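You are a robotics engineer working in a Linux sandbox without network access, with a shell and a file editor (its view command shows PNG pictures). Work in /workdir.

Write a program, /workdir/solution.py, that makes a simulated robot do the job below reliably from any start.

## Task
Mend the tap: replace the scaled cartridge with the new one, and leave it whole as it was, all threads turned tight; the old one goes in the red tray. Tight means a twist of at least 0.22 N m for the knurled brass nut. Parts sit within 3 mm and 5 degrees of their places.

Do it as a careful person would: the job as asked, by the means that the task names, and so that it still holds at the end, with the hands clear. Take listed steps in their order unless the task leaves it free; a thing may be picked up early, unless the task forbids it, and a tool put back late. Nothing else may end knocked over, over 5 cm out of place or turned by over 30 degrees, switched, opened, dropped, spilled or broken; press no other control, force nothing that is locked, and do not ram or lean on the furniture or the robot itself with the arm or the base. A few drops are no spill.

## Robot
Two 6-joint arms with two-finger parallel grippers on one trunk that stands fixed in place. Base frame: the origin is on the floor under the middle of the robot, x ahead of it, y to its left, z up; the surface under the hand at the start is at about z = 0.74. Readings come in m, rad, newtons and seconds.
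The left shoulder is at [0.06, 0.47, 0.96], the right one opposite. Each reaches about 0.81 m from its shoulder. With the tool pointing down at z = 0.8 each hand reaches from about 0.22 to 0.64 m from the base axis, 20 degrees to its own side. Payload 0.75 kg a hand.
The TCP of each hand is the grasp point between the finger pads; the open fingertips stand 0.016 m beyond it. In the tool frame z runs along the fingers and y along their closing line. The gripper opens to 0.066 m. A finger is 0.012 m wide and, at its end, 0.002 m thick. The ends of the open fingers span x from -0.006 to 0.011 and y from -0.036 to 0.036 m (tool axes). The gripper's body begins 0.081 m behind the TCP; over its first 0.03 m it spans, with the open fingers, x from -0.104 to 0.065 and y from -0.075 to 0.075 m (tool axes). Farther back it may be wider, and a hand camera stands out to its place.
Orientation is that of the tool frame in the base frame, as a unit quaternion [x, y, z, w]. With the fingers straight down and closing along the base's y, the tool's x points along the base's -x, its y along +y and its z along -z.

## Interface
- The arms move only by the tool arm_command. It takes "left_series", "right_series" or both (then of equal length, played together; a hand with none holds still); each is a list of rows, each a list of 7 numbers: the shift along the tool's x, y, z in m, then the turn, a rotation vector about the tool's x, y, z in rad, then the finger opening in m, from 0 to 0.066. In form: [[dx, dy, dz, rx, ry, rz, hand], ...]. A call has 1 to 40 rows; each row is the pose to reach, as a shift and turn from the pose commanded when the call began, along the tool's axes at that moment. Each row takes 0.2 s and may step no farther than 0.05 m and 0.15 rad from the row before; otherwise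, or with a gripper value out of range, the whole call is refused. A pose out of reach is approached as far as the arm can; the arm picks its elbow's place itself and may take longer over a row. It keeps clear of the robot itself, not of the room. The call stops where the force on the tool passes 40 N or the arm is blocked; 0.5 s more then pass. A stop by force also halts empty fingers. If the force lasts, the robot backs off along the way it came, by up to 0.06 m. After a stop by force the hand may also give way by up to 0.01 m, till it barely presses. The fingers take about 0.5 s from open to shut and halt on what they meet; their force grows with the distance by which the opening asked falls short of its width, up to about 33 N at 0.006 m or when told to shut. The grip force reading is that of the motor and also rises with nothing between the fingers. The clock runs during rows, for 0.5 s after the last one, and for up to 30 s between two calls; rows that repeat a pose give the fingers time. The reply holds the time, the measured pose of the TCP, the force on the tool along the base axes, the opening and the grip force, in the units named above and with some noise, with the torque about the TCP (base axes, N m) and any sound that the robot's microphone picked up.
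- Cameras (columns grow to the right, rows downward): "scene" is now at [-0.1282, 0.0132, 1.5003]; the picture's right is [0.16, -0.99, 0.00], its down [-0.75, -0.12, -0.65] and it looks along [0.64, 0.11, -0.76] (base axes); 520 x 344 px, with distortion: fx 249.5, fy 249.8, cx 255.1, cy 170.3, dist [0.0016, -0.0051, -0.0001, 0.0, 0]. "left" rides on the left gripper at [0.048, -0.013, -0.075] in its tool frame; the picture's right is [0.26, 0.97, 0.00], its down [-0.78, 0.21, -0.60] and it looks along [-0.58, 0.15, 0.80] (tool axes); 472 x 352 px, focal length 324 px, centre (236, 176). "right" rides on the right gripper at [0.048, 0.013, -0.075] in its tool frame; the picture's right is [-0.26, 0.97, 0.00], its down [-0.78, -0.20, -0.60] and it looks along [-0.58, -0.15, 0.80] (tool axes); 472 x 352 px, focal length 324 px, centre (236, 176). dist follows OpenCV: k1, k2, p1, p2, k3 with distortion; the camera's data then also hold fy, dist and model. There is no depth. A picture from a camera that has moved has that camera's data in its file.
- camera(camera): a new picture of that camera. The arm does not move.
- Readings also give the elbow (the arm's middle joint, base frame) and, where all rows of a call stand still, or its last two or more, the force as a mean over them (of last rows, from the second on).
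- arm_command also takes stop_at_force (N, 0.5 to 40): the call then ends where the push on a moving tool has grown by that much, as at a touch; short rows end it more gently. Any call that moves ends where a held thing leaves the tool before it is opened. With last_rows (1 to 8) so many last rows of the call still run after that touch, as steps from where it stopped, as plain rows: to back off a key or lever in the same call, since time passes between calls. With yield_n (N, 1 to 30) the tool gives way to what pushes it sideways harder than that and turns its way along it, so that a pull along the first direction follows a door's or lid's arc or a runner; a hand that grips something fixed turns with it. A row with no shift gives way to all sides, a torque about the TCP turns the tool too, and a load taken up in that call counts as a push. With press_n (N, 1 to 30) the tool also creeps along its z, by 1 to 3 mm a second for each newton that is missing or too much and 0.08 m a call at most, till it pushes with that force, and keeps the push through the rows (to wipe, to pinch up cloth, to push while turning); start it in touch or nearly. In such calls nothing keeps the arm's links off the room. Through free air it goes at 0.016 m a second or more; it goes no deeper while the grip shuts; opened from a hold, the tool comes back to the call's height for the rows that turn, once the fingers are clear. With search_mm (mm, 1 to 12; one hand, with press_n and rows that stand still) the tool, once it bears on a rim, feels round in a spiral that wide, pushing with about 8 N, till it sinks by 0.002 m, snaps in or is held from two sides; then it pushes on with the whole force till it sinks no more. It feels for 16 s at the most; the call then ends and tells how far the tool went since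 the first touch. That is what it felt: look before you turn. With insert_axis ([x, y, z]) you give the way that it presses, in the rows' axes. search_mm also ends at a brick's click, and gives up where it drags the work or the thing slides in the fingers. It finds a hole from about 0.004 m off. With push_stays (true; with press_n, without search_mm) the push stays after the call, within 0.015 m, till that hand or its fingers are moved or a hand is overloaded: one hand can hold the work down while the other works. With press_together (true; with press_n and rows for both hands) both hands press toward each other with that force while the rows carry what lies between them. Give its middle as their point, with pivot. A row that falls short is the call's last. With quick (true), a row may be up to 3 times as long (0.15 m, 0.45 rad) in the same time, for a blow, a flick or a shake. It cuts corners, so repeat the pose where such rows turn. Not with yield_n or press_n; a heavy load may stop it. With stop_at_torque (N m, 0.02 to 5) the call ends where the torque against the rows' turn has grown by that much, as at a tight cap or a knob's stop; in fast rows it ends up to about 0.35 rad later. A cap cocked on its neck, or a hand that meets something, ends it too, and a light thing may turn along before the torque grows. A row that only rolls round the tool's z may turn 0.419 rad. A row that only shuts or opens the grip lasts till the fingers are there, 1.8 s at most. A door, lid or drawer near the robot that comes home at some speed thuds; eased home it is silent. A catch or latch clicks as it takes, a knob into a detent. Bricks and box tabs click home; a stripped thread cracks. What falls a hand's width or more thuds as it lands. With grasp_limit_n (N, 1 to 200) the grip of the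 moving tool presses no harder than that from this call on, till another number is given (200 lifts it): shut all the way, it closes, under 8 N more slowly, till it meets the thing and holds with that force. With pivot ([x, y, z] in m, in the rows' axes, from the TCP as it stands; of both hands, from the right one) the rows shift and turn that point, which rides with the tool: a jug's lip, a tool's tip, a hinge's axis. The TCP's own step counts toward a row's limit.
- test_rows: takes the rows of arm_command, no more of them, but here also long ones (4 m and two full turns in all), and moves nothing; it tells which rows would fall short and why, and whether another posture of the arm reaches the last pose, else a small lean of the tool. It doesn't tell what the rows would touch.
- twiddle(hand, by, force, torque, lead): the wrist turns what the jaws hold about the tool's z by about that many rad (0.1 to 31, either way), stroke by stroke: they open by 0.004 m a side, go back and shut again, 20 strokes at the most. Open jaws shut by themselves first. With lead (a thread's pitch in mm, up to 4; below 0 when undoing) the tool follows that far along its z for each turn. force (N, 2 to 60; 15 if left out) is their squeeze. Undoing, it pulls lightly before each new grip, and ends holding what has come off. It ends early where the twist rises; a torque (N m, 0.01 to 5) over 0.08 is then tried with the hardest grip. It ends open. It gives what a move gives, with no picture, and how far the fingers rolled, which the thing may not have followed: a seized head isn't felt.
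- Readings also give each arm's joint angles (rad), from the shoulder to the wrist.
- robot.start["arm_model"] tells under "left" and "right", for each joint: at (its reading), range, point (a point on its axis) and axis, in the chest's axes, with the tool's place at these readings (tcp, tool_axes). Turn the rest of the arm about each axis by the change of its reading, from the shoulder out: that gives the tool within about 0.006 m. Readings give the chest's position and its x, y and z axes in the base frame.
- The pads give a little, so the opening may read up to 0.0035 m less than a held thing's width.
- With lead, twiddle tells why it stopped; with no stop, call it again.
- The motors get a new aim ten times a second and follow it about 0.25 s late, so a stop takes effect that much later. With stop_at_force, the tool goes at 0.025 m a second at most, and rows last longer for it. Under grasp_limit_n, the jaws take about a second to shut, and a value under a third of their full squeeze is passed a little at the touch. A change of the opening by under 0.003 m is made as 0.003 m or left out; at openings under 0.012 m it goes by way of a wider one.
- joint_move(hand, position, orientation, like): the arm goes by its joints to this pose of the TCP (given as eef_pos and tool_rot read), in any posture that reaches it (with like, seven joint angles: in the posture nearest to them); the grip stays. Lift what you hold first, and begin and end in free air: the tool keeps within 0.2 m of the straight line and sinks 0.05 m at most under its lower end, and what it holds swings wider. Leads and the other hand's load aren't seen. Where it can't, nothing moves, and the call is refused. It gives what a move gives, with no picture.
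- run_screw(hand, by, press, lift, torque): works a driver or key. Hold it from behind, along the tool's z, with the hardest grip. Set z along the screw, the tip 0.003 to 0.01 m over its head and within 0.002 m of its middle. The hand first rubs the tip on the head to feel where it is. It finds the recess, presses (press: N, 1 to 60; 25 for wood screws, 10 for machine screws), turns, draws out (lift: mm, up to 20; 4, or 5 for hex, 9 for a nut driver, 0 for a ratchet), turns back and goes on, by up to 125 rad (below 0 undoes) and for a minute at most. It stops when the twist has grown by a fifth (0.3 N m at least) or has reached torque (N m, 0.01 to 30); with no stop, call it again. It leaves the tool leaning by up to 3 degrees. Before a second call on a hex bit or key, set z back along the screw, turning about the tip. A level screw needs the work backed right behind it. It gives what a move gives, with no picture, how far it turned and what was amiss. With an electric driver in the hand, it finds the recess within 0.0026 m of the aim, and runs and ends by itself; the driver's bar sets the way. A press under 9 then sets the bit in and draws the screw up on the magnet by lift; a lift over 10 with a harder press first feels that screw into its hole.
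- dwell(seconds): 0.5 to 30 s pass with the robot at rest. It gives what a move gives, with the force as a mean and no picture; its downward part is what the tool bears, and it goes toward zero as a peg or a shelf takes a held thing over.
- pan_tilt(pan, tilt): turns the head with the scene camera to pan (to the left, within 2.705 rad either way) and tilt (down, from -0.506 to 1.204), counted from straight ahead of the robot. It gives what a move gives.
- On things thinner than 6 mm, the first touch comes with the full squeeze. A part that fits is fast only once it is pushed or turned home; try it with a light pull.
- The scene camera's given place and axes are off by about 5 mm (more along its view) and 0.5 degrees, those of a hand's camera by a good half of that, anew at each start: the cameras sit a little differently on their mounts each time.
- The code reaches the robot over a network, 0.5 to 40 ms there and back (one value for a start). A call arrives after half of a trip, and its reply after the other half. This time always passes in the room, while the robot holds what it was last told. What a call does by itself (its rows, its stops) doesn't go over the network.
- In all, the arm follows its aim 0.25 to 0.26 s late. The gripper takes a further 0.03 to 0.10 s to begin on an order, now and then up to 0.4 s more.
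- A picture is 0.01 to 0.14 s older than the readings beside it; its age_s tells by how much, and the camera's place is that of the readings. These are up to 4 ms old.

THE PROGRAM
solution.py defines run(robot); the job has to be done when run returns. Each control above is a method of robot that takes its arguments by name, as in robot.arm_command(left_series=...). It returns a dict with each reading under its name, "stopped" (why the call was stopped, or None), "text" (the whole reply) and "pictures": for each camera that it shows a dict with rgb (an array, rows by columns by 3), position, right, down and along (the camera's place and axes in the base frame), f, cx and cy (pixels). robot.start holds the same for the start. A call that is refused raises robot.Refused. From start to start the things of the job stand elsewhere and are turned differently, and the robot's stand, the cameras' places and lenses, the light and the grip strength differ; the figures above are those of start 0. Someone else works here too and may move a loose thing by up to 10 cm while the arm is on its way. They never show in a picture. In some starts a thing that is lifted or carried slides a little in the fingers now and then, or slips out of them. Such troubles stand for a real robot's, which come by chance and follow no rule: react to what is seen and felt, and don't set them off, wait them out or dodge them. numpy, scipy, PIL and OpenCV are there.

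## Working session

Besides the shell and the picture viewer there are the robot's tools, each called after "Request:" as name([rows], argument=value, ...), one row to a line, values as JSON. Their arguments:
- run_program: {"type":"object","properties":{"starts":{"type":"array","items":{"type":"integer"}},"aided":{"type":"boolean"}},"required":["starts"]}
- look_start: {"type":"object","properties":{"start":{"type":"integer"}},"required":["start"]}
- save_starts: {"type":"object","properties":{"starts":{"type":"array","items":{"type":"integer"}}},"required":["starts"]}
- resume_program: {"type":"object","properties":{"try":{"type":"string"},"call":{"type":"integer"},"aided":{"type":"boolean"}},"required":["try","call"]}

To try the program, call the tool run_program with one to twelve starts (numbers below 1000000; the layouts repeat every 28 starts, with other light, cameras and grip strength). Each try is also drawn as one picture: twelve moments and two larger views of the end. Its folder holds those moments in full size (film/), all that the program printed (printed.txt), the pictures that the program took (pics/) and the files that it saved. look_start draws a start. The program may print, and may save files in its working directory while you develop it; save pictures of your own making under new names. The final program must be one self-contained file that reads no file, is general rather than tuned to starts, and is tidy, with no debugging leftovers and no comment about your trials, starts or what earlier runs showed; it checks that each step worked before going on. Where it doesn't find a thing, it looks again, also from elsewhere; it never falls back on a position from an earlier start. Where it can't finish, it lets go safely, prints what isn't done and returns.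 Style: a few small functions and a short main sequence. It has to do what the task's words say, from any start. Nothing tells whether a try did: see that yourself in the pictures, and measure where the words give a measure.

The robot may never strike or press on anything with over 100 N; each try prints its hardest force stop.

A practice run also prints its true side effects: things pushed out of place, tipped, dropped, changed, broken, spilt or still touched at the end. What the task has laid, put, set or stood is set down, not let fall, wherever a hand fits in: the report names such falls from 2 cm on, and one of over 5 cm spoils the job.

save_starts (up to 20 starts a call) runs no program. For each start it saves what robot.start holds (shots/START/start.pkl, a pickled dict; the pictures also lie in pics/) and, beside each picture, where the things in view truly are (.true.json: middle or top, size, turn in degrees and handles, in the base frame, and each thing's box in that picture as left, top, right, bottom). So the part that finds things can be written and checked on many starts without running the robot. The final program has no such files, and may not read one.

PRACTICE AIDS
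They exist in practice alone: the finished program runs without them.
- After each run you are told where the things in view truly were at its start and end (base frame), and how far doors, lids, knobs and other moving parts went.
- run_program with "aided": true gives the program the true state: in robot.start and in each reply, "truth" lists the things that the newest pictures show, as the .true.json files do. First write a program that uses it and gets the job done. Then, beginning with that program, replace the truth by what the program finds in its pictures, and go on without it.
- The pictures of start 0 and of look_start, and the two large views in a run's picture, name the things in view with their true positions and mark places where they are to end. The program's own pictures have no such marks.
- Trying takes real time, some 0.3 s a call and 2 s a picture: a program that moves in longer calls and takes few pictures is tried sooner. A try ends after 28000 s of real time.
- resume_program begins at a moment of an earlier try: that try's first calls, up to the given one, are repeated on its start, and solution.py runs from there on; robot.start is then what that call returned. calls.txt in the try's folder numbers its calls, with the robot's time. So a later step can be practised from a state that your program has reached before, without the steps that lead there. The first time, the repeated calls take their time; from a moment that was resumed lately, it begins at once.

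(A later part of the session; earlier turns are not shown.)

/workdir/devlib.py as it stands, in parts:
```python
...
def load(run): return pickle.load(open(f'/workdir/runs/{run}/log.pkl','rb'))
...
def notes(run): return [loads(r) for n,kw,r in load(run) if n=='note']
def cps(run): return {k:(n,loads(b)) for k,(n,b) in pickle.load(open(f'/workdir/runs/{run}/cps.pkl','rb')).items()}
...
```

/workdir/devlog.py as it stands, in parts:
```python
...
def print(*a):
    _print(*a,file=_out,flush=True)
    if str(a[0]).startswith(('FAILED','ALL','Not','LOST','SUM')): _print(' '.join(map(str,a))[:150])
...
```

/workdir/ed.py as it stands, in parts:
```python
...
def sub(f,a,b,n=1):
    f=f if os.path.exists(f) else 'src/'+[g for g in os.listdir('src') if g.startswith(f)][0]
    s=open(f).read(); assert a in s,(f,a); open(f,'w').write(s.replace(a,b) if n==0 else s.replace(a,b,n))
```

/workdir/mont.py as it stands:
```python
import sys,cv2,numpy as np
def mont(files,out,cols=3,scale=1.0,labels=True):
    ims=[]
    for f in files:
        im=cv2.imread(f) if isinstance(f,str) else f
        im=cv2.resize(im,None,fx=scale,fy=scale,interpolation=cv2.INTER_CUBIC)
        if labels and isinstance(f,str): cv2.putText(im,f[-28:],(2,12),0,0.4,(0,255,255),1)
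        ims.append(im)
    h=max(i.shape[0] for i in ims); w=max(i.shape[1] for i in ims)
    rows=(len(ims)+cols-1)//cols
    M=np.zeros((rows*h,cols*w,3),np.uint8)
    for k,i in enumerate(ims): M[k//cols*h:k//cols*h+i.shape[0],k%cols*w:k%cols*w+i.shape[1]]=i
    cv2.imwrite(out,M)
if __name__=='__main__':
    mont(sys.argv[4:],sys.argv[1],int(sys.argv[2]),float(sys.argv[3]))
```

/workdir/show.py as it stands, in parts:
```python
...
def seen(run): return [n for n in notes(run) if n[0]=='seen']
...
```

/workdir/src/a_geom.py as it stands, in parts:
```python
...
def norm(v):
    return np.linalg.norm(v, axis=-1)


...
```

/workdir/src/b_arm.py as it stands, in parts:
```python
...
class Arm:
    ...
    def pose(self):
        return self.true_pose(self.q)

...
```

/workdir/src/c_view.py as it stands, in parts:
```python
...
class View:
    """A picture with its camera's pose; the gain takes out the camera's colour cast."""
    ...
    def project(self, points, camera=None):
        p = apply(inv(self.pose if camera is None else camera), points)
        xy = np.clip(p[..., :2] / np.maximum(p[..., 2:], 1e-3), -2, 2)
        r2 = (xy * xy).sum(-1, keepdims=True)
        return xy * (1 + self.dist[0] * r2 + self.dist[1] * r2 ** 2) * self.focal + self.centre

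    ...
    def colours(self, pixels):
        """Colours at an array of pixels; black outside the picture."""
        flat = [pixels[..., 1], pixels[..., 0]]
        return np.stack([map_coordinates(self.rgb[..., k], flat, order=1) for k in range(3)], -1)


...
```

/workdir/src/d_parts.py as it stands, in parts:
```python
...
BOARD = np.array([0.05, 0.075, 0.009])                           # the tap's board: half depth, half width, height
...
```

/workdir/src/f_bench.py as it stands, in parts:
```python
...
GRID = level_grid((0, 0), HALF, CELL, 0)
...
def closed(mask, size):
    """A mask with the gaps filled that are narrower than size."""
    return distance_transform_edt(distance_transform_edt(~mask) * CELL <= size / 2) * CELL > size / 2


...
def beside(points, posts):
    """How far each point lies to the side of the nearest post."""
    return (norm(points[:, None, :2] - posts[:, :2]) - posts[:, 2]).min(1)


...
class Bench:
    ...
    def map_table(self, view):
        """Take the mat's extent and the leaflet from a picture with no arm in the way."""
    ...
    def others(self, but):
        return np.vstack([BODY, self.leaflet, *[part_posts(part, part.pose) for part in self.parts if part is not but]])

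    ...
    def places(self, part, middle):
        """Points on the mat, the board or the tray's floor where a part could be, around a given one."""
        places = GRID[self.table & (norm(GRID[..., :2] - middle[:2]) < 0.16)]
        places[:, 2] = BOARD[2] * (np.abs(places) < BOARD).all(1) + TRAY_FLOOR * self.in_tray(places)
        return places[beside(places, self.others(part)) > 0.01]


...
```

```bash
cd /workdir && cat src/d_parts.py && cat src/f_bench.py
```

```text
# ---------------------------------------------------------------- the parts and their pose in a picture

BOARD = np.array([0.05, 0.075, 0.009])                           # the tap's board: half depth, half width, height
SIGHT = np.geomspace(0.0007, 0.08, 16)                           # steps along a line of sight
STANDING = np.array([0.007, 0.007, 0.004, 0.004, 0.004, 0.08])   # how far a standing part may be from its guess,
TILTED = np.array([0.005, 0.005, 0.004, 0.12, 0.12, 0.08])       # one that sits askew,
IN_HAND = np.array([0.006, 0.001, 0.006, 0.01, 0.15, 0.05])      # and one in the fingers, along the tool's axes


class Part:
    """A turned part. Its frame is at its foot and lines up with the tap's frame when it is seated.

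    Sizes are in mm: the heights of its seat and of the grip, its width in the fingers, its rims and
    stem as (radius, height) from the foot up, a ring on its top as (colour test, radius, height),
    straight edges (rods) by their ends, spots as (point, radius, 1 for red or -1 for blue), and the
    travel of its thread. The push with which it is put in is in newtons.
    """

    def __init__(self, name, seat, grip, width, push, rims, ring, rods=(), spots=(), stem=(), travel=0):
        self.name, self.push, self.colour, self.keyed = name, push, ring[0], bool(spots)
        self.seat, self.grip, self.width = pose(seat / 1000 * UP), grip / 1000, width / 1000
        self.travel = travel / 1000
        self.profile = np.array([*rims, *stem]) / 1000
        self.radius, self.height = self.profile.max(0)
        self.wall = self.profile[self.profile[:, 0] > self.radius - 0.0005, 1].max()
        self.middle = rims[-1][1] / 2000 * UP
        self.spots = [(np.array(point) / 1000, size / 1000, sign) for point, size, sign in spots]
        self.top = np.array([turn(a) @ [ring[1], 0, ring[2]] for a in np.arange(12) * np.pi / 6]) / 1000
        edges = [(turn(a) @ [r, 0, z], turn(a)[:, 1]) for r, z in rims for a in np.arange(40) * np.pi / 20]
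        self.round = len(edges)
        for p, q in np.array(rods):
            shares = np.linspace(0.15, 0.85, 4 + int(norm(q - p) / 5))
            edges += [(p + share * (q - p), (q - p) / norm(q - p)) for share in shares]
        self.points, self.along = np.moveaxis(np.array(edges), 1, 0) / [[[1000]], [[1]]]
        self.pose, self.known = self.seat, True

    def span(self, T):
        """Its width in the fingers when it is taken from pose T: a fallen part is held by its body."""
        return 2 * self.radius if tipped(T) else self.width

    def gripped(self):
        """Its pose once the fingers have shut on it."""
        return self.pose if tipped(self.pose) else upright(self.pose @ pose(self.grip * UP)) @ pose(-self.grip * UP)

    def resting(self, place, R):
        """Its pose with orientation R, with its middle over a place and its lowest point at that height."""
        return pose(place - np.r_[(R @ self.middle)[:2], (self.points @ R[2]).min()], R)

    def above(self, T):
        """How high it is at pose T over its seat, the board or the table."""
        middle = apply(T, self.middle)
        if norm(middle[:2]) < 0.035:
            return middle[2] - apply(self.seat, self.middle)[2]
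        return apply(T, self.points[:self.round])[:, 2].min() - BOARD[2] * (np.abs(middle) < BOARD)[:2].all()

    def sees(self, eye, points):
        """Which of its points the part does not itself hide from an eye in its frame."""
        ray = points[:, None] + (eye - points)[:, None] / norm(eye - points)[:, None, None] * SIGHT[:, None]
        radius = np.interp(ray[..., 2], self.profile[:, 1], self.profile[:, 0], left=0, right=0)
        return (norm(ray[..., :2]) > radius - 0.0001).all(1)

    def edges(self, view, T, rims_only=False):
        """The points of its edges that are in view at pose T, and the edges' directions there."""
        eye = apply(inv(T), view.pose[:3, 3])
        count = self.round if rims_only or tipped(T) else None
        points, along = self.points[:count], self.along[:count]
        if tipped(T):
            flanks = bearing(eye) + np.arccos(min(1, self.radius / norm(eye[:2]))) * np.array([-1, 1])
            outline = [turn(a) @ [self.radius, 0, z * self.wall] for a in flanks for z in np.linspace(0.1, 0.9, 12)]
            points, along = np.r_[points, outline], np.r_[along, [UP] * len(outline)]
        seen = self.sees(eye, points) & view.shows(apply(T, points))
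        return points[seen], along[seen]


def cartridge(name, colour, rims):
    top = [turn(k * np.pi / 2) @ [4.2, 4.2, 67.5] for k in range(5)]
    rods = [*zip(top, top[1:]), *[(p, p * [1, 1, 0.72]) for p in top[:4]]]
    rims = [(17.3, 0), *rims, (17.4, 39), (12.3, 39.5), (12.4, 46.5)]
    return Part(name, seat=60, grip=61, width=7.8, push=20, rims=rims, ring=(colour, 15, 39), rods=rods,
                spots=[((-18.8, 0, 18), 3, 1)], stem=[(4.2, 48), (4.2, 68)])


def make_parts():
    handle = [((-26, y, 21.5), (-89, y, 22.5)) for y in (-10, 10)] + [((-90.5, -9, 22.5), (-90.5, 9, 22.5))]
    dots = [((-12, 4, 23.5), 2.4, 1), ((-12, -4, 23.5), 2.4, -1)]
    return (Part('lever', seat=113, grip=13, width=46.8, push=14, rims=[(23.9, 0), (23.9, 21), (21.9, 23.4)],
                 ring=(is_pale, 17, 23), rods=handle, spots=dots),
            Part('shroud', seat=70, grip=24, width=51, push=14, rims=[(26, 0), (26, 35), (24.1, 39), (14.1, 41)],
                 ring=(is_pale, 19, 40)),
            Part('nut', seat=73.5, grip=18, width=45.6, push=10, rims=[(22.8, 0), (22.9, 29.9), (22, 31), (12.9, 31.1)],
                 ring=(is_brass, 17.5, 31), travel=4),
            cartridge('old cartridge', is_pale, []),
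            cartridge('new cartridge', is_blue, [(17.4, 8.7)]))


@functools.lru_cache(maxsize=8)
def edge_field(view, blur):
    """Per pixel, how clear an edge is and twice the angle of its normal, as a complex number."""
    log = cv2.GaussianBlur(np.log(view.rgb + 20), (0, 0), 0.8)
    slope = cv2.Sobel(log, -1, 1, 0, scale=1 / 8) + 1j * cv2.Sobel(log, -1, 0, 1, scale=1 / 8)
    field = (slope * slope).sum(-1)
    field /= np.abs(field) + 0.03 ** 2
    return cv2.GaussianBlur(field.real, (0, 0), blur) + 1j * cv2.GaussianBlur(field.imag, (0, 0), blur)


def edge_scores(view, blur, edges, poses):
    """For each pose, the mean strength of the picture's edges along those of the model."""
    points, along = (e @ poses[:, :3, :3].transpose(0, 2, 1) for e in edges)
    points += poses[:, None, :3, 3]
    pixels = view.project(points)
    way = (view.project(points + 1e-4 * along) - pixels) @ [1, 1j] + 1e-12
    inside = view.shows(points)
    column, row = np.moveaxis(np.round(pixels).astype(int), -1, 0) * inside
    strength = -(edge_field(view, blur)[row, column] * np.conj(way) / way).real
    return (strength * inside).sum(1) / max(len(edges[0]), 50)


def nudged(guess, frame, steps):
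    """Copies of a pose, each shifted and turned by one row of steps along the axes of a frame."""
    moves = np.tile(np.eye(4), (len(steps), 1, 1))
    moves[:, :3, :3], moves[:, :3, 3] = Rotation.from_rotvec(steps[:, 3:]).as_matrix(), steps[:, :3]
    return frame @ moves @ inv(frame) @ guess


def tints(view, points, sign):
    """How red (sign 1) or blue (-1) the picture is at some points."""
    log = np.log(view.colours(view.project(points)) + 20)
    return log[..., 1 - sign] - log[..., 1]


def part_marks(view, part, T, span):
    """Points of the part, with the pixels and normals of the edges and spots that the picture shows near them."""
    points, along = part.edges(view, T)
    pixels, normal = normals(view, apply(T, points), UP, along @ T[:3, :3].T)
    steps, rgb = profiles(view, pixels, normal, span + 1)
    strength = norm(rgb[:, 3:] - rgb[:, :-3]) / (rgb.mean((1, 2))[:, None] + 20)
    steps = (steps[3:] + steps[:-3]) / 2
    found = pixels + normal * peak_offsets(steps, strength * (1 - 0.4 * (steps / span) ** 2))[:, None]
    seen = strength.max(1) > 0.1
    rows = list(zip(points[seen], found[seen], normal[seen]))
    for point, size, sign in () if tipped(T) else part.spots:
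        patch = apply(T, point) + level_grid((0, 0), 1.6 * size, size / 8, 0) @ view.pose[:3, :3].T
        tint = tints(view, patch, sign)
        weight = np.clip(tint - (tint.max() + np.percentile(tint, 30)) / 2, 0, None) + 1e-9
        if tint.max() > 0.3 and part.sees(apply(inv(T), view.pose[:3, 3]), point[None])[0]:
            middle = (view.project(patch) * weight[..., None]).sum((0, 1)) / weight.sum()
            rows += [(point, middle, n) for n in 2 * np.eye(2)]
    return [np.array([row[k] for row in rows]).reshape(-1, n) for k, n in enumerate((3, 2, 2))]


def fit_part(view, part, guess, spread, frame=None):
    """The part's pose near a guess, within a spread along the axes of a frame, and how clearly it is seen."""
    def misfit(x):
        T = nudged(guess, frame, x[None])[0]
        return np.r_[x / spread, ((view.project(apply(T, points)) - pixels) * normal).sum(1)]

    frame = pose(apply(guess, part.middle)) if frame is None else frame
    random, steps = np.random.default_rng(0), np.zeros((1, 6))
    for blur, share, keep in ((3, 1, 24), (1.6, 0.25, 8), (0.8, 0.08, 1)):
        steps = np.repeat(steps, 1200 // len(steps), 0) + share * random.uniform(-1, 1, (1200, 6)) * spread
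        steps = steps[np.argsort(-edge_scores(view, blur, part.edges(view, guess), nudged(guess, frame, steps)))[:keep]]
    for span in (3, 2, 2):
        points, pixels, normal = part_marks(view, part, nudged(guess, frame, steps)[0], span)
        steps[0] = least_squares(misfit, steps[0], x_scale=spread, loss='soft_l1', f_scale=0.4, max_nfev=6).x
    poses = nudged(guess, frame, steps)
    return poses[0], edge_scores(view, 0.5, part.edges(view, poses[0]), poses)[0] * (part.above(poses[0]) > -0.008)


def agreed(views, part, guess):
    """The best fit near a guess, and the mean score in the three pictures that show it best."""
    fits = sorted((fit_part(view, part, guess, STANDING) for view in views), key=lambda fit: -fit[1])[:3]
    return fits[0][0], np.mean([score for _, score in fits])


def spun(view, part, T):
    """The pose turned about its axis so that the part's spots match, and whether they do."""
    poses = nudged(T, T, np.outer(np.radians(np.arange(0, 360, 3)), [0, 0, 0, 0, 0, 1]))
    match = np.ones(len(poses))
    for point, _, sign in part.spots:
        points = poses[:, :3, :3] @ point + T[:3, 3]
        seen = part.sees(apply(inv(T), view.pose[:3, 3]), apply(inv(T), points))
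        match = np.minimum(match, tints(view, points, sign) * seen)
    match = sum(np.roll(match, k) for k in range(-2, 3)) / 5
    return poses[match.argmax()], match.max() > 0.25 or tipped(T)


def ways_to_rest(part, places):
    """Orientations in which the part can have come to rest, each with the places of its foot."""
    standing = upright(part.pose)[:3, :3]
    ways = [standing] + [pitch(np.pi)] * (part.name in ('nut', 'shroud'))
    ways += [turn(a) @ pitch(np.pi / 2) for a in np.arange(36) * np.pi / 18 if part.name != 'lever']
    rests = [(R, places + part.resting(np.zeros(3), R)[:3, 3]) for R in ways]
    column = np.vstack([level_grid((0, 0), 0.004, 0.004, z).reshape(-1, 3) for z in np.arange(0, 0.03, 0.003)])
    tilts = [turn(k * np.pi / 4) @ [lean, 0, 0] for lean in (0.2, 0.4, 0.65) for k in range(8)]
    leans = [standing] + [rot(tilt) @ standing for tilt in tilts]
    near_tap = norm(part.pose[:2, 3]) < 0.08
    return rests + [(R, part.seat[:3, 3] + column + part.middle - R @ part.middle) for R in leans if near_tap]


def scan(view, part, places):
    """The best pose of the part at one of these places or on the tap, its score, and whether its turn is known."""
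    guesses, best = [], (None, 0, False)
    for R, feet in ways_to_rest(part, places):
        ring = R @ part.middle + part.top * [1, 1, 0] if tipped(R) else part.top @ R.T
        feet = feet[view.shows(feet + R @ part.middle)]
        feet = feet[part.colour(view.colours(view.project(feet[:, None] + ring))).mean(1) > 0.4]
        if len(feet):
            edges = part.edges(view, pose(view.pose[:3, 3] + 0.25 * view.pose[:3, 2], R), rims_only=True)
            scores = edge_scores(view, 1.5, edges, nudged(pose(R=R), np.eye(4), np.c_[feet, 0 * feet]))
            for _ in range(2):
                guesses.append((scores.max(), pose(feet[scores.argmax()], R)))
                scores[norm(feet - feet[scores.argmax()]) < 0.02] = -1
    guesses.sort(key=lambda guess: -guess[0])
    for kind in range(3):
        for T in [T for _, T in guesses if tipped(T) == kind][:4]:
            T, _ = fit_part(view, part, spun(view, part, T)[0], TILTED if on_tap(T) else STANDING)
            T, sure = spun(view, part, T)
            T, score = fit_part(view, part, T, STANDING / 2)
            if part.above(T) < (0.035 if on_tap(T) else 0.012):
                best = max(best, (T, score - 0.04 * bool(kind), sure), key=lambda found: found[1])
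    return best


# ---------------------------------------------------------------- the table: what stands where, and where there is room

CELL, HALF = 0.004, 0.48
GRID = level_grid((0, 0), HALF, CELL, 0)
BODY = [(0, 0, 0.027, 0.08)]                                                      # posts: x, y, radius, height
SPOUT = [(x, 0, 0.015, 0.063) for x in np.linspace(-0.03, -0.089, 6)]
PLINTH = [(0, y, 0.062, BOARD[2]) for y in (-0.025, 0.025)]
TRAY_RADIUS, TRAY_FLOOR, TRAY_RIM = 0.078, 0.004, 0.025
SIDES = (0, 0.6, -0.6, 1.3, -1.3, 2.1, -2.1, 2.7, -2.7)                           # rolls of the hand to try


def closed(mask, size):
    """A mask with the gaps filled that are narrower than size."""
    return distance_transform_edt(distance_transform_edt(~mask) * CELL <= size / 2) * CELL > size / 2


def bare(rgb):
    return closed(is_mat(cv2.GaussianBlur(rgb, (0, 0), 0.7)), 0.01)


def cells(layer, points):
    """The values of a layer over GRID at some points."""
    index = np.clip(np.round((points[..., :2] + HALF) / CELL).astype(int), 0, len(GRID) - 1)
    return layer[index[..., 0], index[..., 1]]


def blobs(mask):
    """The cells of each patch in a mask over GRID, the largest first."""
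    count, labels = cv2.connectedComponents(mask.astype(np.uint8))
    return sorted((GRID[labels == k] for k in range(1, count)), key=len, reverse=True)


def part_posts(part, T):
    """Upright cylinders that cover the part at pose T."""
    if tipped(T):
        return np.array([[*apply(T, part.middle)[:2], 0.045, 0.055]])
    if part.name == 'lever':
        posts = [(0, 0, 0.024, 0.025)] + [(x, 0, 0.012, 0.025) for x in np.linspace(-0.03, -0.082, 4)]
    else:
        posts = [(0, 0, part.radius + 0.002, min(part.height, 0.048)), (0, 0, 0.006, part.height)]
    return np.array([(*apply(T, [x, y, 0])[:2], r, T[2, 3] + z) for x, y, r, z in posts])


def hand_points(width):
    """Points on the fingers and on the underside of the gripper, in the tool's frame."""
    sections = ((0.016, 0.011, 0.003), (0, 0.015, 0.011), (-0.025, 0.024, 0.026), (-0.05, 0.03, 0.04))
    fingers = [(x, side * (opening(width) / 2 + y), z) for z, front, thick in sections
               for x in (-0.006, front) for y in (0, thick) for side in (-1, 1)]
    body = [(x, y, -0.081) for x in np.linspace(-0.104, 0.065, 8) for y in np.linspace(-0.075, 0.075, 7)]
    return np.array(fingers + body)


def beside(points, posts):
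    """How far each point lies to the side of the nearest post."""
    return (norm(points[:, None, :2] - posts[:, :2]) - posts[:, 2]).min(1)


def clearance(points, posts):
    sideways = norm(points[:, None, :2] - posts[:, :2]) - posts[:, 2]
    return np.maximum(sideways, points[:, None, 2] - posts[:, 3]).min()


class Bench:
    """The arms, the parts and the table, in the tap's frame: its origin is on the table under the tap's axis."""

    def __init__(self, robot):
        self.robot, self.parts = robot, make_parts()
        self.arms = [Arm(robot, side) for side in ('left', 'right')]
        self.frame, self.gain = np.eye(4), np.ones(3)
        self.misses = []                                   # hand poses at which a part could not be gripped
        self.parts[-1].pose, self.parts[-1].known = pose([-0.1, 0, 0]), False    # to be sought from the tap's front on

    def picture(self, pan=0.0, tilt=0.95):
        if norm(np.array(self.robot.dwell(seconds=0.5)['head pan, tilt']) - (pan, tilt)) > 0.03:
            self.robot.pan_tilt(pan=pan, tilt=tilt)
            self.robot.dwell(seconds=1)
        view = View(self.robot.camera(camera='scene')['pictures']['scene'], self.gain)
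        view.pose = self.frame @ view.pose
        return view

    def set_up(self):
        """Find the tap, take the nearer arm for it, and map the table."""
        for arm in self.arms:
            arm.jump(arm.joints_for(arm.rest))
        self.gain = white_balance(self.picture(), level_grid((0.42, 0), 0.16, 0.008, TABLE))
        for pan in (0, 0.3, -0.3):
            view = self.picture(pan)
            tap = find_board(view)
            if tap is not None:
                break
        else:
            raise Failed('the tap is not to be seen')
        for arm in self.arms:
            arm.base = inv(tap)
        self.main, self.helper = sorted(self.arms, key=lambda arm: norm(arm.shoulder[:2]))
        self.arm = self.main
        calibrate(self.main, self.parts[0])
        self.helper.base = self.main.base
        self.frame = pose(R=self.arm.base[:3, :3]) @ pose(-tap[:3, 3])
        view.pose = self.frame @ view.pose
        self.map_table(view)

    def map_table(self, view):
        """Take the mat's extent and the leaflet from a picture with no arm in the way."""
        rgb = view.colours(view.project(GRID))
        warm, _, bright = hues(rgb)
        mat = bare(rgb)
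        paper = closed(~mat & (bright > 105) & (warm < 0.4) & (GRID[..., 0] > 0.03), 0.04)
        depth = distance_transform_edt(~closed(~paper, 0.07))[::5, ::5] * CELL
        inside = (depth > 0) & (depth < 0.13)
        self.leaflet = np.c_[GRID[::5, ::5][inside, :2], np.full(inside.sum(), 0.015), 2 * depth[inside] + 0.01]
        outline = cv2.convexHull(cv2.findNonZero(np.uint8(~closed(~mat, 0.06))))
        self.table = cv2.fillConvexPoly(np.zeros(mat.shape, np.uint8), outline, 1) > 0
        self.survey(view)

    def take_arm(self, arm):
        """Let one arm work, with the other out of its way."""
        if arm is not self.arm:
            self.arm.travel(self.arm.rest)
            self.arm = arm
        if not arm.calibrated:
            calibrate(arm, self.parts[0])
        return arm

    def survey(self, view=None):
        """Bring the free room, the tray and the place of a loose new cartridge up to date."""
        view, new = view or self.picture(), self.parts[-1]
        self.room = distance_transform_edt(bare(view.colours(view.project(GRID))) & self.table) * CELL
        rgb = view.colours(view.project(GRID + 0.02 * UP))
        red = blobs(is_red(rgb) & self.table)
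        self.tray = None
        if red and len(red[0]) * CELL ** 2 > 0.005:
            self.tray = np.r_[cv2.minAreaRect(red[0][:, :2].astype(np.float32))[0], TRAY_FLOOR]
        blue = blobs(is_blue(rgb) & self.table & (np.abs(GRID[..., 1]) < 0.37))
        if blue and not (new.known and on_tap(new.pose)) and self.arm.part is not new:
            if not new.known or norm(blue[0].mean(0) - new.pose[:3, 3]) > 0.025:
                new.pose, new.known = pose(blue[0].mean(0)), False
        self.robot.note('survey', self.room < 0.001, self.tray, new.pose)  # DEV

    def find_tray(self):
        for pan in (0, 0.3, -0.3):
            self.survey(self.picture(pan))
            if self.tray is not None:
                return
        raise Failed('the red tray is not to be seen')

    def arm_for(self, position):
        """The main arm, unless the place is far from it and nearer to the other one."""
        main, helper = (arm.distance(position) for arm in (self.main, self.helper))
        return self.helper if main > max(0.61, helper) and norm(position[:2]) > 0.03 else self.main

    def in_tray(self, points):
        return self.tray is not None and norm(points[..., :2] - self.tray[:2]) < 0.045

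    def others(self, but):
        return np.vstack([BODY, self.leaflet, *[part_posts(part, part.pose) for part in self.parts if part is not but]])

    def posts(self, but):
        """Upright cylinders that cover all that a hand could run into on its way to a part."""
        tray = [] if self.tray is None or self.in_tray(but.pose[:3, 3]) else [(*self.tray[:2], TRAY_RADIUS, TRAY_RIM)]
        return np.vstack([SPOUT + PLINTH + tray, self.others(but)])

    def places(self, part, middle):
        """Points on the mat, the board or the tray's floor where a part could be, around a given one."""
        places = GRID[self.table & (norm(GRID[..., :2] - middle[:2]) < 0.16)]
        places[:, 2] = BOARD[2] * (np.abs(places) < BOARD).all(1) + TRAY_FLOOR * self.in_tray(places)
        return places[beside(places, self.others(part)) > 0.01]


def facing(arm, part, place, grasp, side=0.0, quarters=0):
    """The held part's pose at a place, tipped by some quarter turns, with the hand pointing away from its shoulder."""
    lean = np.arctan2(-grasp[2, 0], -grasp[2, 2]) + quarters * np.pi / 2
    return part.resting(place, hand_rot(bearing(place - arm.shoulder) + side, lean) @ grasp[:3, :3].T)


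def grasps(part, start, most_lean):
    """Hand poses in the part's frame that hold it, each with a cost. Those that can raise a fallen part cost least."""
    if tipped(start):
        for lean in (0.9, -0.65, 0, 0.4):
            for yaw in bearing(start[:3, 2]) + np.arange(0, 6.2, np.pi if tipped(start) == 1 else np.pi / 8):
                R = hand_rot(yaw, lean)
                grasp = inv(start) @ pose(apply(start, part.middle) - 0.008 * R[:, 2], R)
                yield grasp, 2.0 * (np.arccos(-grasp[2, 2]) > tipped(start) * np.pi / 2 - 0.6) + 0.2 * abs(lean)
        return
    yaws = {'lever': [0, 0.5, -0.5, np.pi, 2.64, -2.64]}.get(part.name, np.arange(16) * np.pi / 8)
    for lean in np.arange(0, most_lean, 0.05):
        for yaw in yaws[::4] if 'cartridge' in part.name else yaws:
            R = hand_rot(yaw, lean)
            yield pose((part.grip + 0.005 * np.sin(lean)) * UP - 0.006 * R[:, 2], R), 2 * lean + 0.1 * (yaw != 0)


def effort(arm, T):
    """How awkward a hand pose is; infinite if it, or the way up from it, is out of reach."""
    if not arm.reaches(T) or not arm.reaches(raised(T, HOVER)):
        return np.inf
    return 0.02 * arm.roll_of(T) ** 2 + 20 * max(0, arm.stretch(T) - 0.575)


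def most_lean(part, start, goal):
    """Parts go on and off the tap with the hand nearly upright; elsewhere it may lean to reach them."""
    if on_tap(start) or goal is not None and on_tap(goal):
        return 0.46 if 'cartridge' in part.name else 0.26
    return 0.91 if 'cartridge' in part.name else 0.41


def plan_grasp(bench, part, start, goal=None, keyed=True, limit=np.inf):
    """The best arm and grasp to take the part from start to goal, and its pose there. None if there are none."""
    posts, hand, best = bench.posts(part), hand_points(part.span(start)), (limit, None)
    at_tap = on_tap(start) or goal is not None and on_tap(goal)
    for arm in [bench.main] if at_tap else [bench.main, bench.helper]:
        for grasp, cost in grasps(part, start, most_lean(part, start, goal)):
            cost += 1.1 * (arm is bench.helper) + sum(alike(start @ grasp, miss) for miss in bench.misses)
            if cost < best[0] and (cost := cost + effort(arm, start @ grasp)) < best[0]:
                room = clearance(apply(start @ grasp, hand), posts)
                cost += 60 * max(0, 0.012 - room) + 3 * (room < 0.001) if room > -0.006 else np.inf
                ends = [goal] if keyed or goal is None else [goal, facing(arm, part, goal[:3, 3], grasp)]
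                for k, end in enumerate(ends):
                    total = cost + 0.15 * k + (0 if end is None else effort(arm, end @ grasp))
                    best = min(best, (total, (arm, grasp, end)), key=lambda option: option[0])
    return best[1]


def free_spots(bench, arm, margin):
    """Poses on the bare mat for the held part, as nearly upright as the grasp allows.

    Those come first that are near the tap, roomy, easy to reach and well away from the table's edge.
    """
    part, grasp, posts = arm.part, inv(arm.hold), bench.posts(arm.part)
    lean = np.arctan2(-grasp[2, 0], -grasp[2, 2])
    quarters = next(k for k in (0, 1, -1, 2, -2) if -0.75 < lean + k * np.pi / 2 < 1.02)
    places, hand = GRID[::3, ::3].reshape(-1, 3), hand_points(arm.width)
    room, out = np.minimum(cells(bench.room, places), beside(places, posts)), arm.distance(places)
    shared = np.maximum(*[other.distance(places) for other in bench.arms]) < 0.63
    cost = norm(places) - 4 * np.minimum(room, 0.065) + 2 * np.maximum(0, np.abs(out - 0.44) - 0.08) + 0.05 * shared
    cost -= part.height / part.radius * np.minimum(cells(distance_transform_edt(bench.table), places) * CELL, 0.13)
    for k in np.argsort(cost):
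        for side in SIDES if room[k] > part.radius + 0.008 and 0.27 < out[k] < 0.75 else ():
            spot = facing(arm, part, places[k], grasp, side, quarters)
            if effort(arm, spot @ grasp) < np.inf:
                points, own = apply(spot @ grasp, hand), part_posts(part, spot)
                low = points[(points[:, 2] < 0.06) & cells(bench.table, points) & (beside(points, posts) > 0.03)]
                if ((cells(bench.room, own) - own[:, 2]).min() > 0.6 * margin
                        and cells(bench.room, low).min(initial=1) > 0.2 * margin
                        and min(clearance(points, posts), beside(own, posts).min() - part.radius) > margin):
                    yield spot


def plan_spot(bench, arm, wishes):
    """The handiest free spot that meets one of the wishes, taken in their order, or else any. None if there is none."""
    raisable = lambda spot: not tipped(spot) or plan_grasp(bench, arm.part, spot, limit=1.9)
    for wish in (*wishes, raisable, lambda spot: True):
        for margin in (0.025, 0.012):
            for spot in free_spots(bench, arm, margin):
                if wish(spot):
                    return spot
```

```bash
cd /workdir && cat devlib.py && cat src/c_view.py && cat exp3.py
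```

```text
import glob,pickle,sys,io
for f in sorted(glob.glob('/workdir/src/*.py')): exec(compile(open(f).read(),f,'exec'))
from mont import mont
np.set_printoptions(precision=4,suppress=True,linewidth=220)
class Fake:
    def __init__(s,start): s.start=start
def load(run): return pickle.load(open(f'/workdir/runs/{run}/log.pkl','rb'))
def loads(b):
    u=pickle.Unpickler(io.BytesIO(b)); u.persistent_load=lambda k: None if k=='robot' else globals()[k]; return u.load()
def notes(run): return [loads(r) for n,kw,r in load(run) if n=='note']
def cps(run): return {k:(n,loads(b)) for k,(n,b) in pickle.load(open(f'/workdir/runs/{run}/cps.pkl','rb')).items()}
def views(run,arms=None):
    """every hand picture of a run, with true pose, tool pose, width and the next truth"""
    L=[l for l in load(run) if l[0]!='note']
    if arms is None:
        arms=list(cps(run).values())[-1][1]
        if not isinstance(arms,list): arms=arms.arms
    out=[]
    for k,(n,kw,r) in enumerate(L):
        if 'left_eef_pos' in r:
            for a in arms: a.read(r)
        if n=='camera' and kw['camera']!='scene':
            a=[a for a in arms if a.side==kw['camera']][0]
            class R: camera=lambda s,camera:r
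            a.robot=R(); v=a.look(); v.tool=a.true_pose(v.q); v.width=a.width; v.side=a.side; v.k=k
            v.truth={t['name']:t for t in r.get('truth',[]) if 'centre' in t}; out.append(v)
    return out
def circle(r,z,n=72,c=(0,0)):
    t=np.linspace(0,2*np.pi,n); return np.c_[c[0]+r*np.cos(t),c[1]+r*np.sin(t),np.full(n,z)]
def crop(v,centre,half,scale,lines=(),dots=(),gamma=1.0):
    c=np.round(v.project(np.array(centre,float))).astype(int)
    M=np.array([[scale,0,scale*(half-c[0])],[0,scale,scale*(half-c[1])]],float)
    im=cv2.warpAffine(255*(v.rgb[...,::-1]/255)**gamma,M,(int(2*half*scale),)*2,flags=cv2.INTER_CUBIC).clip(0,255).astype(np.uint8).copy()
    cols=[(0,255,0),(255,0,255),(255,255,0),(0,0,255),(0,255,255),(255,128,0)]
    for i,l in enumerate(lines):
        for p in v.project(np.array(l,float)):
            cv2.circle(im,tuple(np.round((M@np.r_[p,1])*8).astype(int).tolist()),6,cols[i%6],-1,cv2.LINE_AA,3)
    for i,l in enumerate(dots):
        for p in l: cv2.circle(im,tuple(np.round((M@np.r_[p,1])*8).astype(int).tolist()),8,cols[(i+3)%6],-1,cv2.LINE_AA,3)
    return im
# ---------------------------------------------------------------- pictures

def camera_pose(picture):
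    axes = np.c_[picture['right'], picture['down'], picture['along']]
    return pose(picture['position'], Rotation.from_matrix(axes).as_matrix())


class View:
    """A picture with its camera's pose; the gain takes out the camera's colour cast."""

    def __init__(self, picture, gain=np.ones(3)):
        self.rgb = np.minimum(picture['rgb'] * gain, 255 * gain.min()).astype(np.float32)
        self.pose = camera_pose(picture)
        self.focal = np.array([picture['f'], picture.get('fy', picture['f'])])
        self.centre = np.array([picture['cx'], picture['cy']]) - 0.5
        self.dist = picture.get('dist', (0, 0))

    def project(self, points, camera=None):
        p = apply(inv(self.pose if camera is None else camera), points)
        xy = np.clip(p[..., :2] / np.maximum(p[..., 2:], 1e-3), -2, 2)
        r2 = (xy * xy).sum(-1, keepdims=True)
        return xy * (1 + self.dist[0] * r2 + self.dist[1] * r2 ** 2) * self.focal + self.centre

    def shows(self, points):
        pixels = self.project(points)
        return ((pixels > 4) & (pixels < np.array(self.rgb.shape[1::-1]) - 5)).all(-1)

    def colours(self, pixels):
        """Colours at an array of pixels; black outside the picture."""
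        flat = [pixels[..., 1], pixels[..., 0]]
        return np.stack([map_coordinates(self.rgb[..., k], flat, order=1) for k in range(3)], -1)


def level_grid(centre, half, cell, z):
    steps = np.arange(-round(half / cell), round(half / cell) + 1) * cell
    x, y = np.meshgrid(centre[0] + steps, centre[1] + steps, indexing='ij')
    return np.stack([x, y, np.full_like(x, z)], -1)


def hues(rgb):
    """Logarithms of red over blue and red over green, and the brightness."""
    log = np.log(rgb + 4)
    return log[..., 0] - log[..., 2], log[..., 0] - log[..., 1], rgb.mean(-1)


def white_balance(view, points):
    """The gain that gives the mat a set colour. It is the coolest wide thing among these points on the table."""
    rgb = view.colours(view.project(points[view.shows(points)]))
    warm = hues(rgb)[0]
    return [91, 99, 108] / np.median(rgb[warm <= np.percentile(warm, 35)], 0)


def is_mat(rgb, slack=1.0):
    warm, red, bright = hues(rgb)
    grey_blue = (np.abs(warm + 0.14) < 0.16 * slack) & (np.abs(red + 0.07) < 0.09 * slack)
    return grey_blue & (bright > 45 / slack) & (bright < 160)


def is_wood(rgb):
    warm, red, bright = hues(rgb)
    return (warm > 0.3) & (red > 0.06) & (red < 0.55) & (bright > 40)


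def is_red(rgb):
    warm, red, bright = hues(rgb)
    return (red > 0.6) & (warm > 0.6) & (bright > 20)


def is_blue(rgb):
    warm, red, bright = hues(rgb)
    return (warm < -0.7) & (warm - red < -0.33) & (bright > 15)


def is_brass(rgb):
    warm, red, bright = hues(rgb)
    return (warm - red > 0.3) & (red < 0.5) & (bright > 20)


def is_pale(rgb):
    warm, red, bright = hues(rgb)
    return (warm > -0.15) & (warm - red < 0.4) & (red < 0.3)


def normals(view, points, outward, along):
    """Pixels of contour points and the contour's outward normals in the picture."""
    pixels = view.project(points)
    tangent = view.project(points + 1e-4 * along) - pixels
    normal = np.c_[tangent[:, 1], -tangent[:, 0]] / (norm(tangent)[:, None] + 1e-12)
    side = ((view.project(points + 1e-4 * outward) - pixels) * normal).sum(1)
    return pixels, normal * np.where(side < 0, -1, 1)[:, None]


def profiles(view, pixels, normal, span):
    """Colours across a contour, every half pixel from inside to outside."""
    steps = np.arange(-2 * span, 2 * span + 1) / 2
    return steps, view.colours(pixels[:, None] + normal[:, None] * steps[:, None])


def peak_offsets(steps, strength):
    """Place of each row's highest peak, finer than the steps."""
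    best = strength.argmax(1)
    near = np.abs(np.arange(len(steps)) - best[:, None]) <= 3
    weight = np.clip(strength - 0.4 * strength.max(1, keepdims=True), 0, None) * near + 1e-9 * near
    return weight @ steps / weight.sum(1)


def main(robot):
    if RESUME[0]:
        bench=robot.resume(); TAP[0]=bench.TAP
    else:
        bench=Bench(robot); bench.set_up(); bench.k=0
        true_part(robot,bench.parts[0]); bench.TAP=TAP[0]
    try:
        for k,(step,part) in enumerate(steps_of(bench)):
            if k<bench.k: continue
            bench.k=k; robot.cp(f's{k}',bench)
            persist(bench,step,part)
        print('ALL DONE')
    except Failed as e:
        print('FAILED',e); withdraw(bench)
    bench.arm.travel(bench.arm.rest)
    bench.picture()
    print('SUM',[l.split(None,1)[1].strip() for l in open('log.txt') if l.startswith('STEP')].__len__(),'steps',sum('wiggle' in l for l in open('log.txt')),'wiggles')
```

```bash
cd /workdir && export OMP_NUM_THREADS=1 && cat > t60.py <<'E'
import sys
from devlib import *
N=[n for n in notes(sys.argv[1]) if n[0]=='seen' and n[1].startswith('scan') and n[3]==sys.argv[2]]
ims=[]
for n in N[:12]:
    v=n[4]; print(n[1],n[2],round(float(n[9]),2),None if n[8] is None else (n[8][:3,3]*1000).round(0), 'cam',(v.pose[:3,3]*1000).round(0))
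    ims.append(v.rgb[...,::-1].clip(0,255).astype(np.uint8).copy())
mont(ims,'m.png',4,0.8)
E
python3 t60.py 045_start3036 'new cartridge'
```

```text
scan 0 right 0.33 [-14.  -3.  86.] cam [-79.  -4. 254.]
scan 0 right 0.82 [71. 33.  2.] cam [ 53. 170. 268.]
scan False right 0.0 None cam [  25. -110.  255.]
scan 1 right 0.26 [44. 23. 18.] cam [-49. 140. 254.]
scan 0 right 0.2 [45. 50.  5.] cam [-68. 135. 259.]
scan False right 0.0 None cam [134.  65. 251.]
scan 1 right 0.42 [90. 40. 18.] cam [-26. 284. 276.]
scan False right 0.0 None cam [ 48.  46. 247.]
scan False right 0.0 None cam [-101.  252.  242.]
scan False right 0.0 None cam [ -85. -130.  255.]
scan False right 0.0 None cam [ 129. -271.  255.]
scan False right 0.0 None cam [ -16. -258.  255.]
```

View /workdir/m.png

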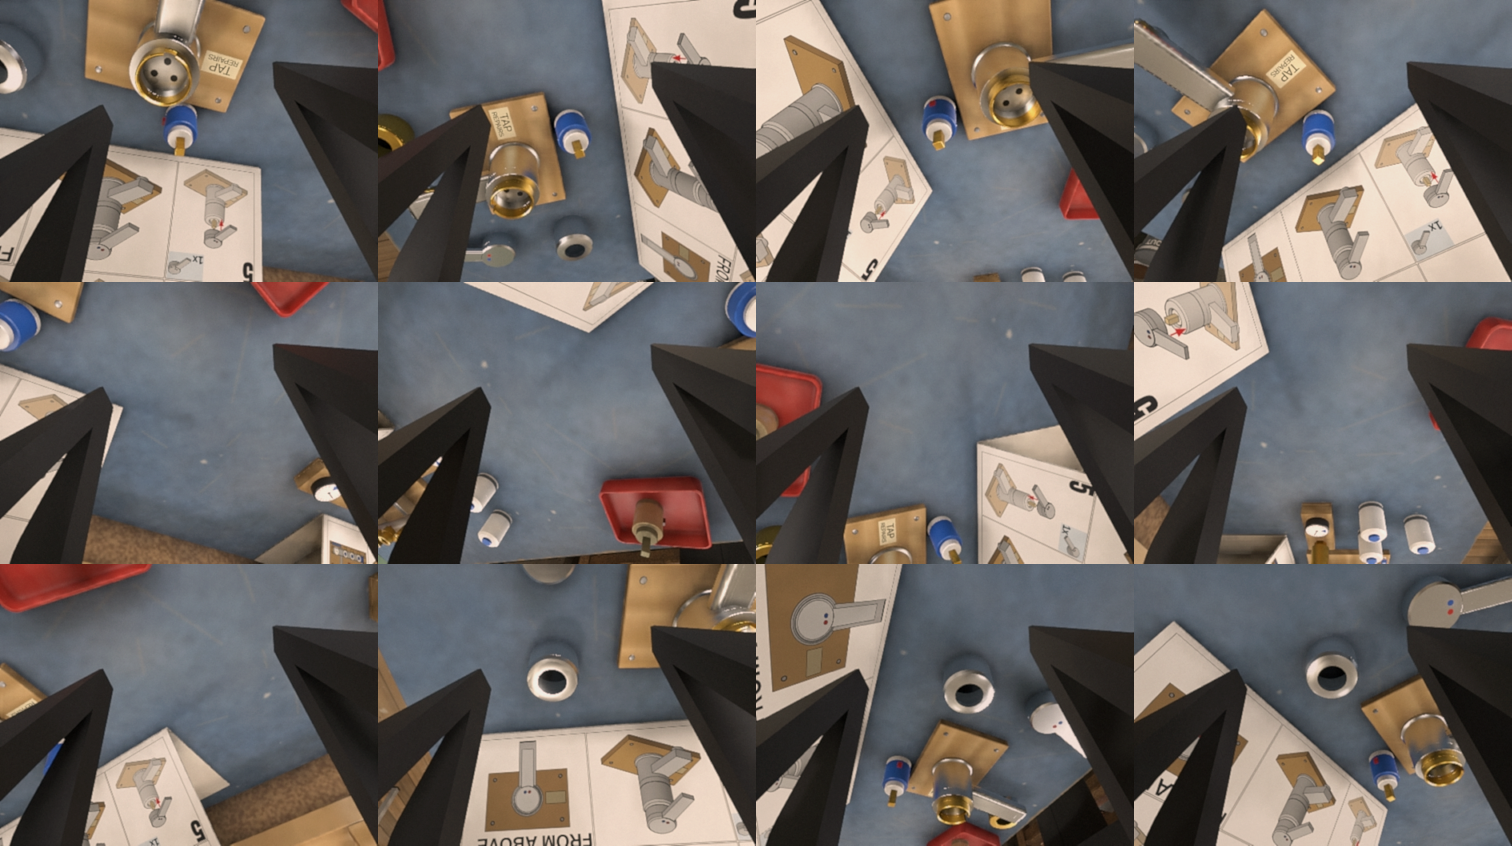

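```bash
cd /workdir && export OMP_NUM_THREADS=1 && cat > t61.py <<'E'
import sys
from devlib import *
C=cps('045_start3036'); print(list(C))
b=C['s4'][1]; new=b.parts[-1]
p=np.array([[0.072,0.031,0]])
print(beside(p,b.leaflet), beside(p,b.others(new)), len(b.leaflet))
P=b.places(new,p[0]); print(norm(P-p).min())
im=np.zeros(GRID.shape[:2]+(3,),np.uint8); im[b.table]=80
im[(beside(GRID.reshape(-1,3),b.leaflet)<0).reshape(GRID.shape[:2])]=(255,255,255)
im[norm(GRID-p)<0.018]=(255,0,0); im[(np.abs(GRID)<BOARD).all(-1)]=(0,128,255)
cv2.imwrite('m.png',cv2.resize(im[::-1,::-1],None,fx=3,fy=3,interpolation=0))
print(b.leaflet[np.argsort(norm(b.leaflet[:,:2]-p[0,:2]))[:6]])
E
python3 t61.py; ls runs/045_start3036/pics | head -5
```

```text
['s0', 's1', 's2', 's3', 's4']
[-0.0014] [-0.0014] 338
0.012999999999999998
[[0.08   0.02   0.015  0.042 ]
 [0.06   0.02   0.015  0.0326]
 [0.1    0.02   0.015  0.042 ]
 [0.08   0.     0.015  0.082 ]
 [0.06   0.     0.015  0.0606]
 [0.1    0.     0.015  0.082 ]]
000_left.json
000_left.png
000_right.json
000_right.png
000_scene.json
```

View /workdir/m.png

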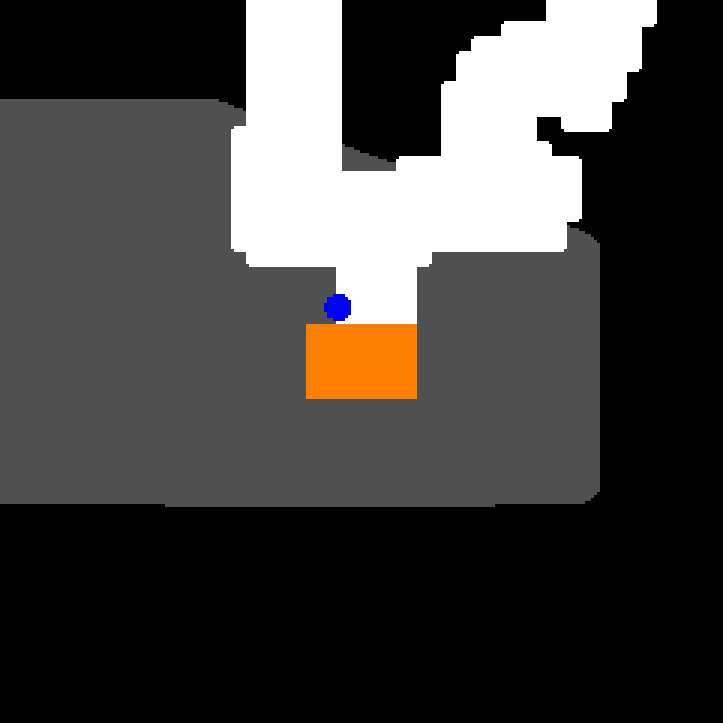

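```bash
cd /workdir && export OMP_NUM_THREADS=1 && cp -r src src_c8 && cat ed.py && cat > p14.py <<'E'
from ed import sub
sub('f_',"""        paper = closed(~mat & (bright > 105) & (warm < 0.4) & (GRID[..., 0] > 0.03), 0.04)
""","""        sight = (view.pose[:3, 3] - GRID) / view.pose[2, 3]
        behind_tap = np.min([norm((GRID + z * sight)[..., :2]) for z in np.arange(0, 0.13, 0.01)], 0) < 0.03
        paper = closed(~mat & (bright > 105) & (warm < 0.4) & (GRID[..., 0] > 0.03) & ~behind_tap, 0.04)
""")
E
python3 p14.py; cat > t62.py <<'E'
import sys,os
from devlib import *
ims=[]; seen=set()
for d in sorted(glob.glob('runs/04[1-5]_start*')):
    run=os.path.basename(d); k=int(run.split('start')[1])%28
    if k in seen and '3036' not in run: continue
    try: C=cps(run); b=C['s0'][1]
    except Exception as e: continue
    seen.add(k)
    L=load(run)
    pics=[r for n,kw,r in L[:C['s0'][0]+40] if n=='camera' and kw['camera']=='scene']
    v=View(pics[1]['pictures']['scene'],b.gain); v.pose=b.frame@v.pose
    old=b.leaflet
    class R:
        def note(s,*a): pass
    b.robot=R(); b.map_table(v)
    im=v.colours(v.project(GRID))[...,::-1].clip(0,255).astype(np.uint8).copy()
    G=GRID.reshape(-1,3)
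    for l,c in ((old,(0,0,255)),(b.leaflet,(0,255,0))):
        m=(beside(G,l)<0).reshape(GRID.shape[:2]).astype(np.uint8)
        cv2.drawContours(im,cv2.findContours(m,cv2.RETR_LIST,cv2.CHAIN_APPROX_NONE)[0],-1,c,1)
    im=im[::-1,::-1][10:170,20:220].copy(); cv2.putText(im,f'{k}',(3,155),0,0.5,(255,255,255)); ims.append(im)
print(len(ims)); mont(ims,'m.png',6,1.3)
E
python3 t62.py
```

```text
import os; os.chdir('/workdir')
def sub(f,a,b,n=1):
    f=f if os.path.exists(f) else 'src/'+[g for g in os.listdir('src') if g.startswith(f)][0]
    s=open(f).read(); assert a in s,(f,a); open(f,'w').write(s.replace(a,b) if n==0 else s.replace(a,b,n))
29
```

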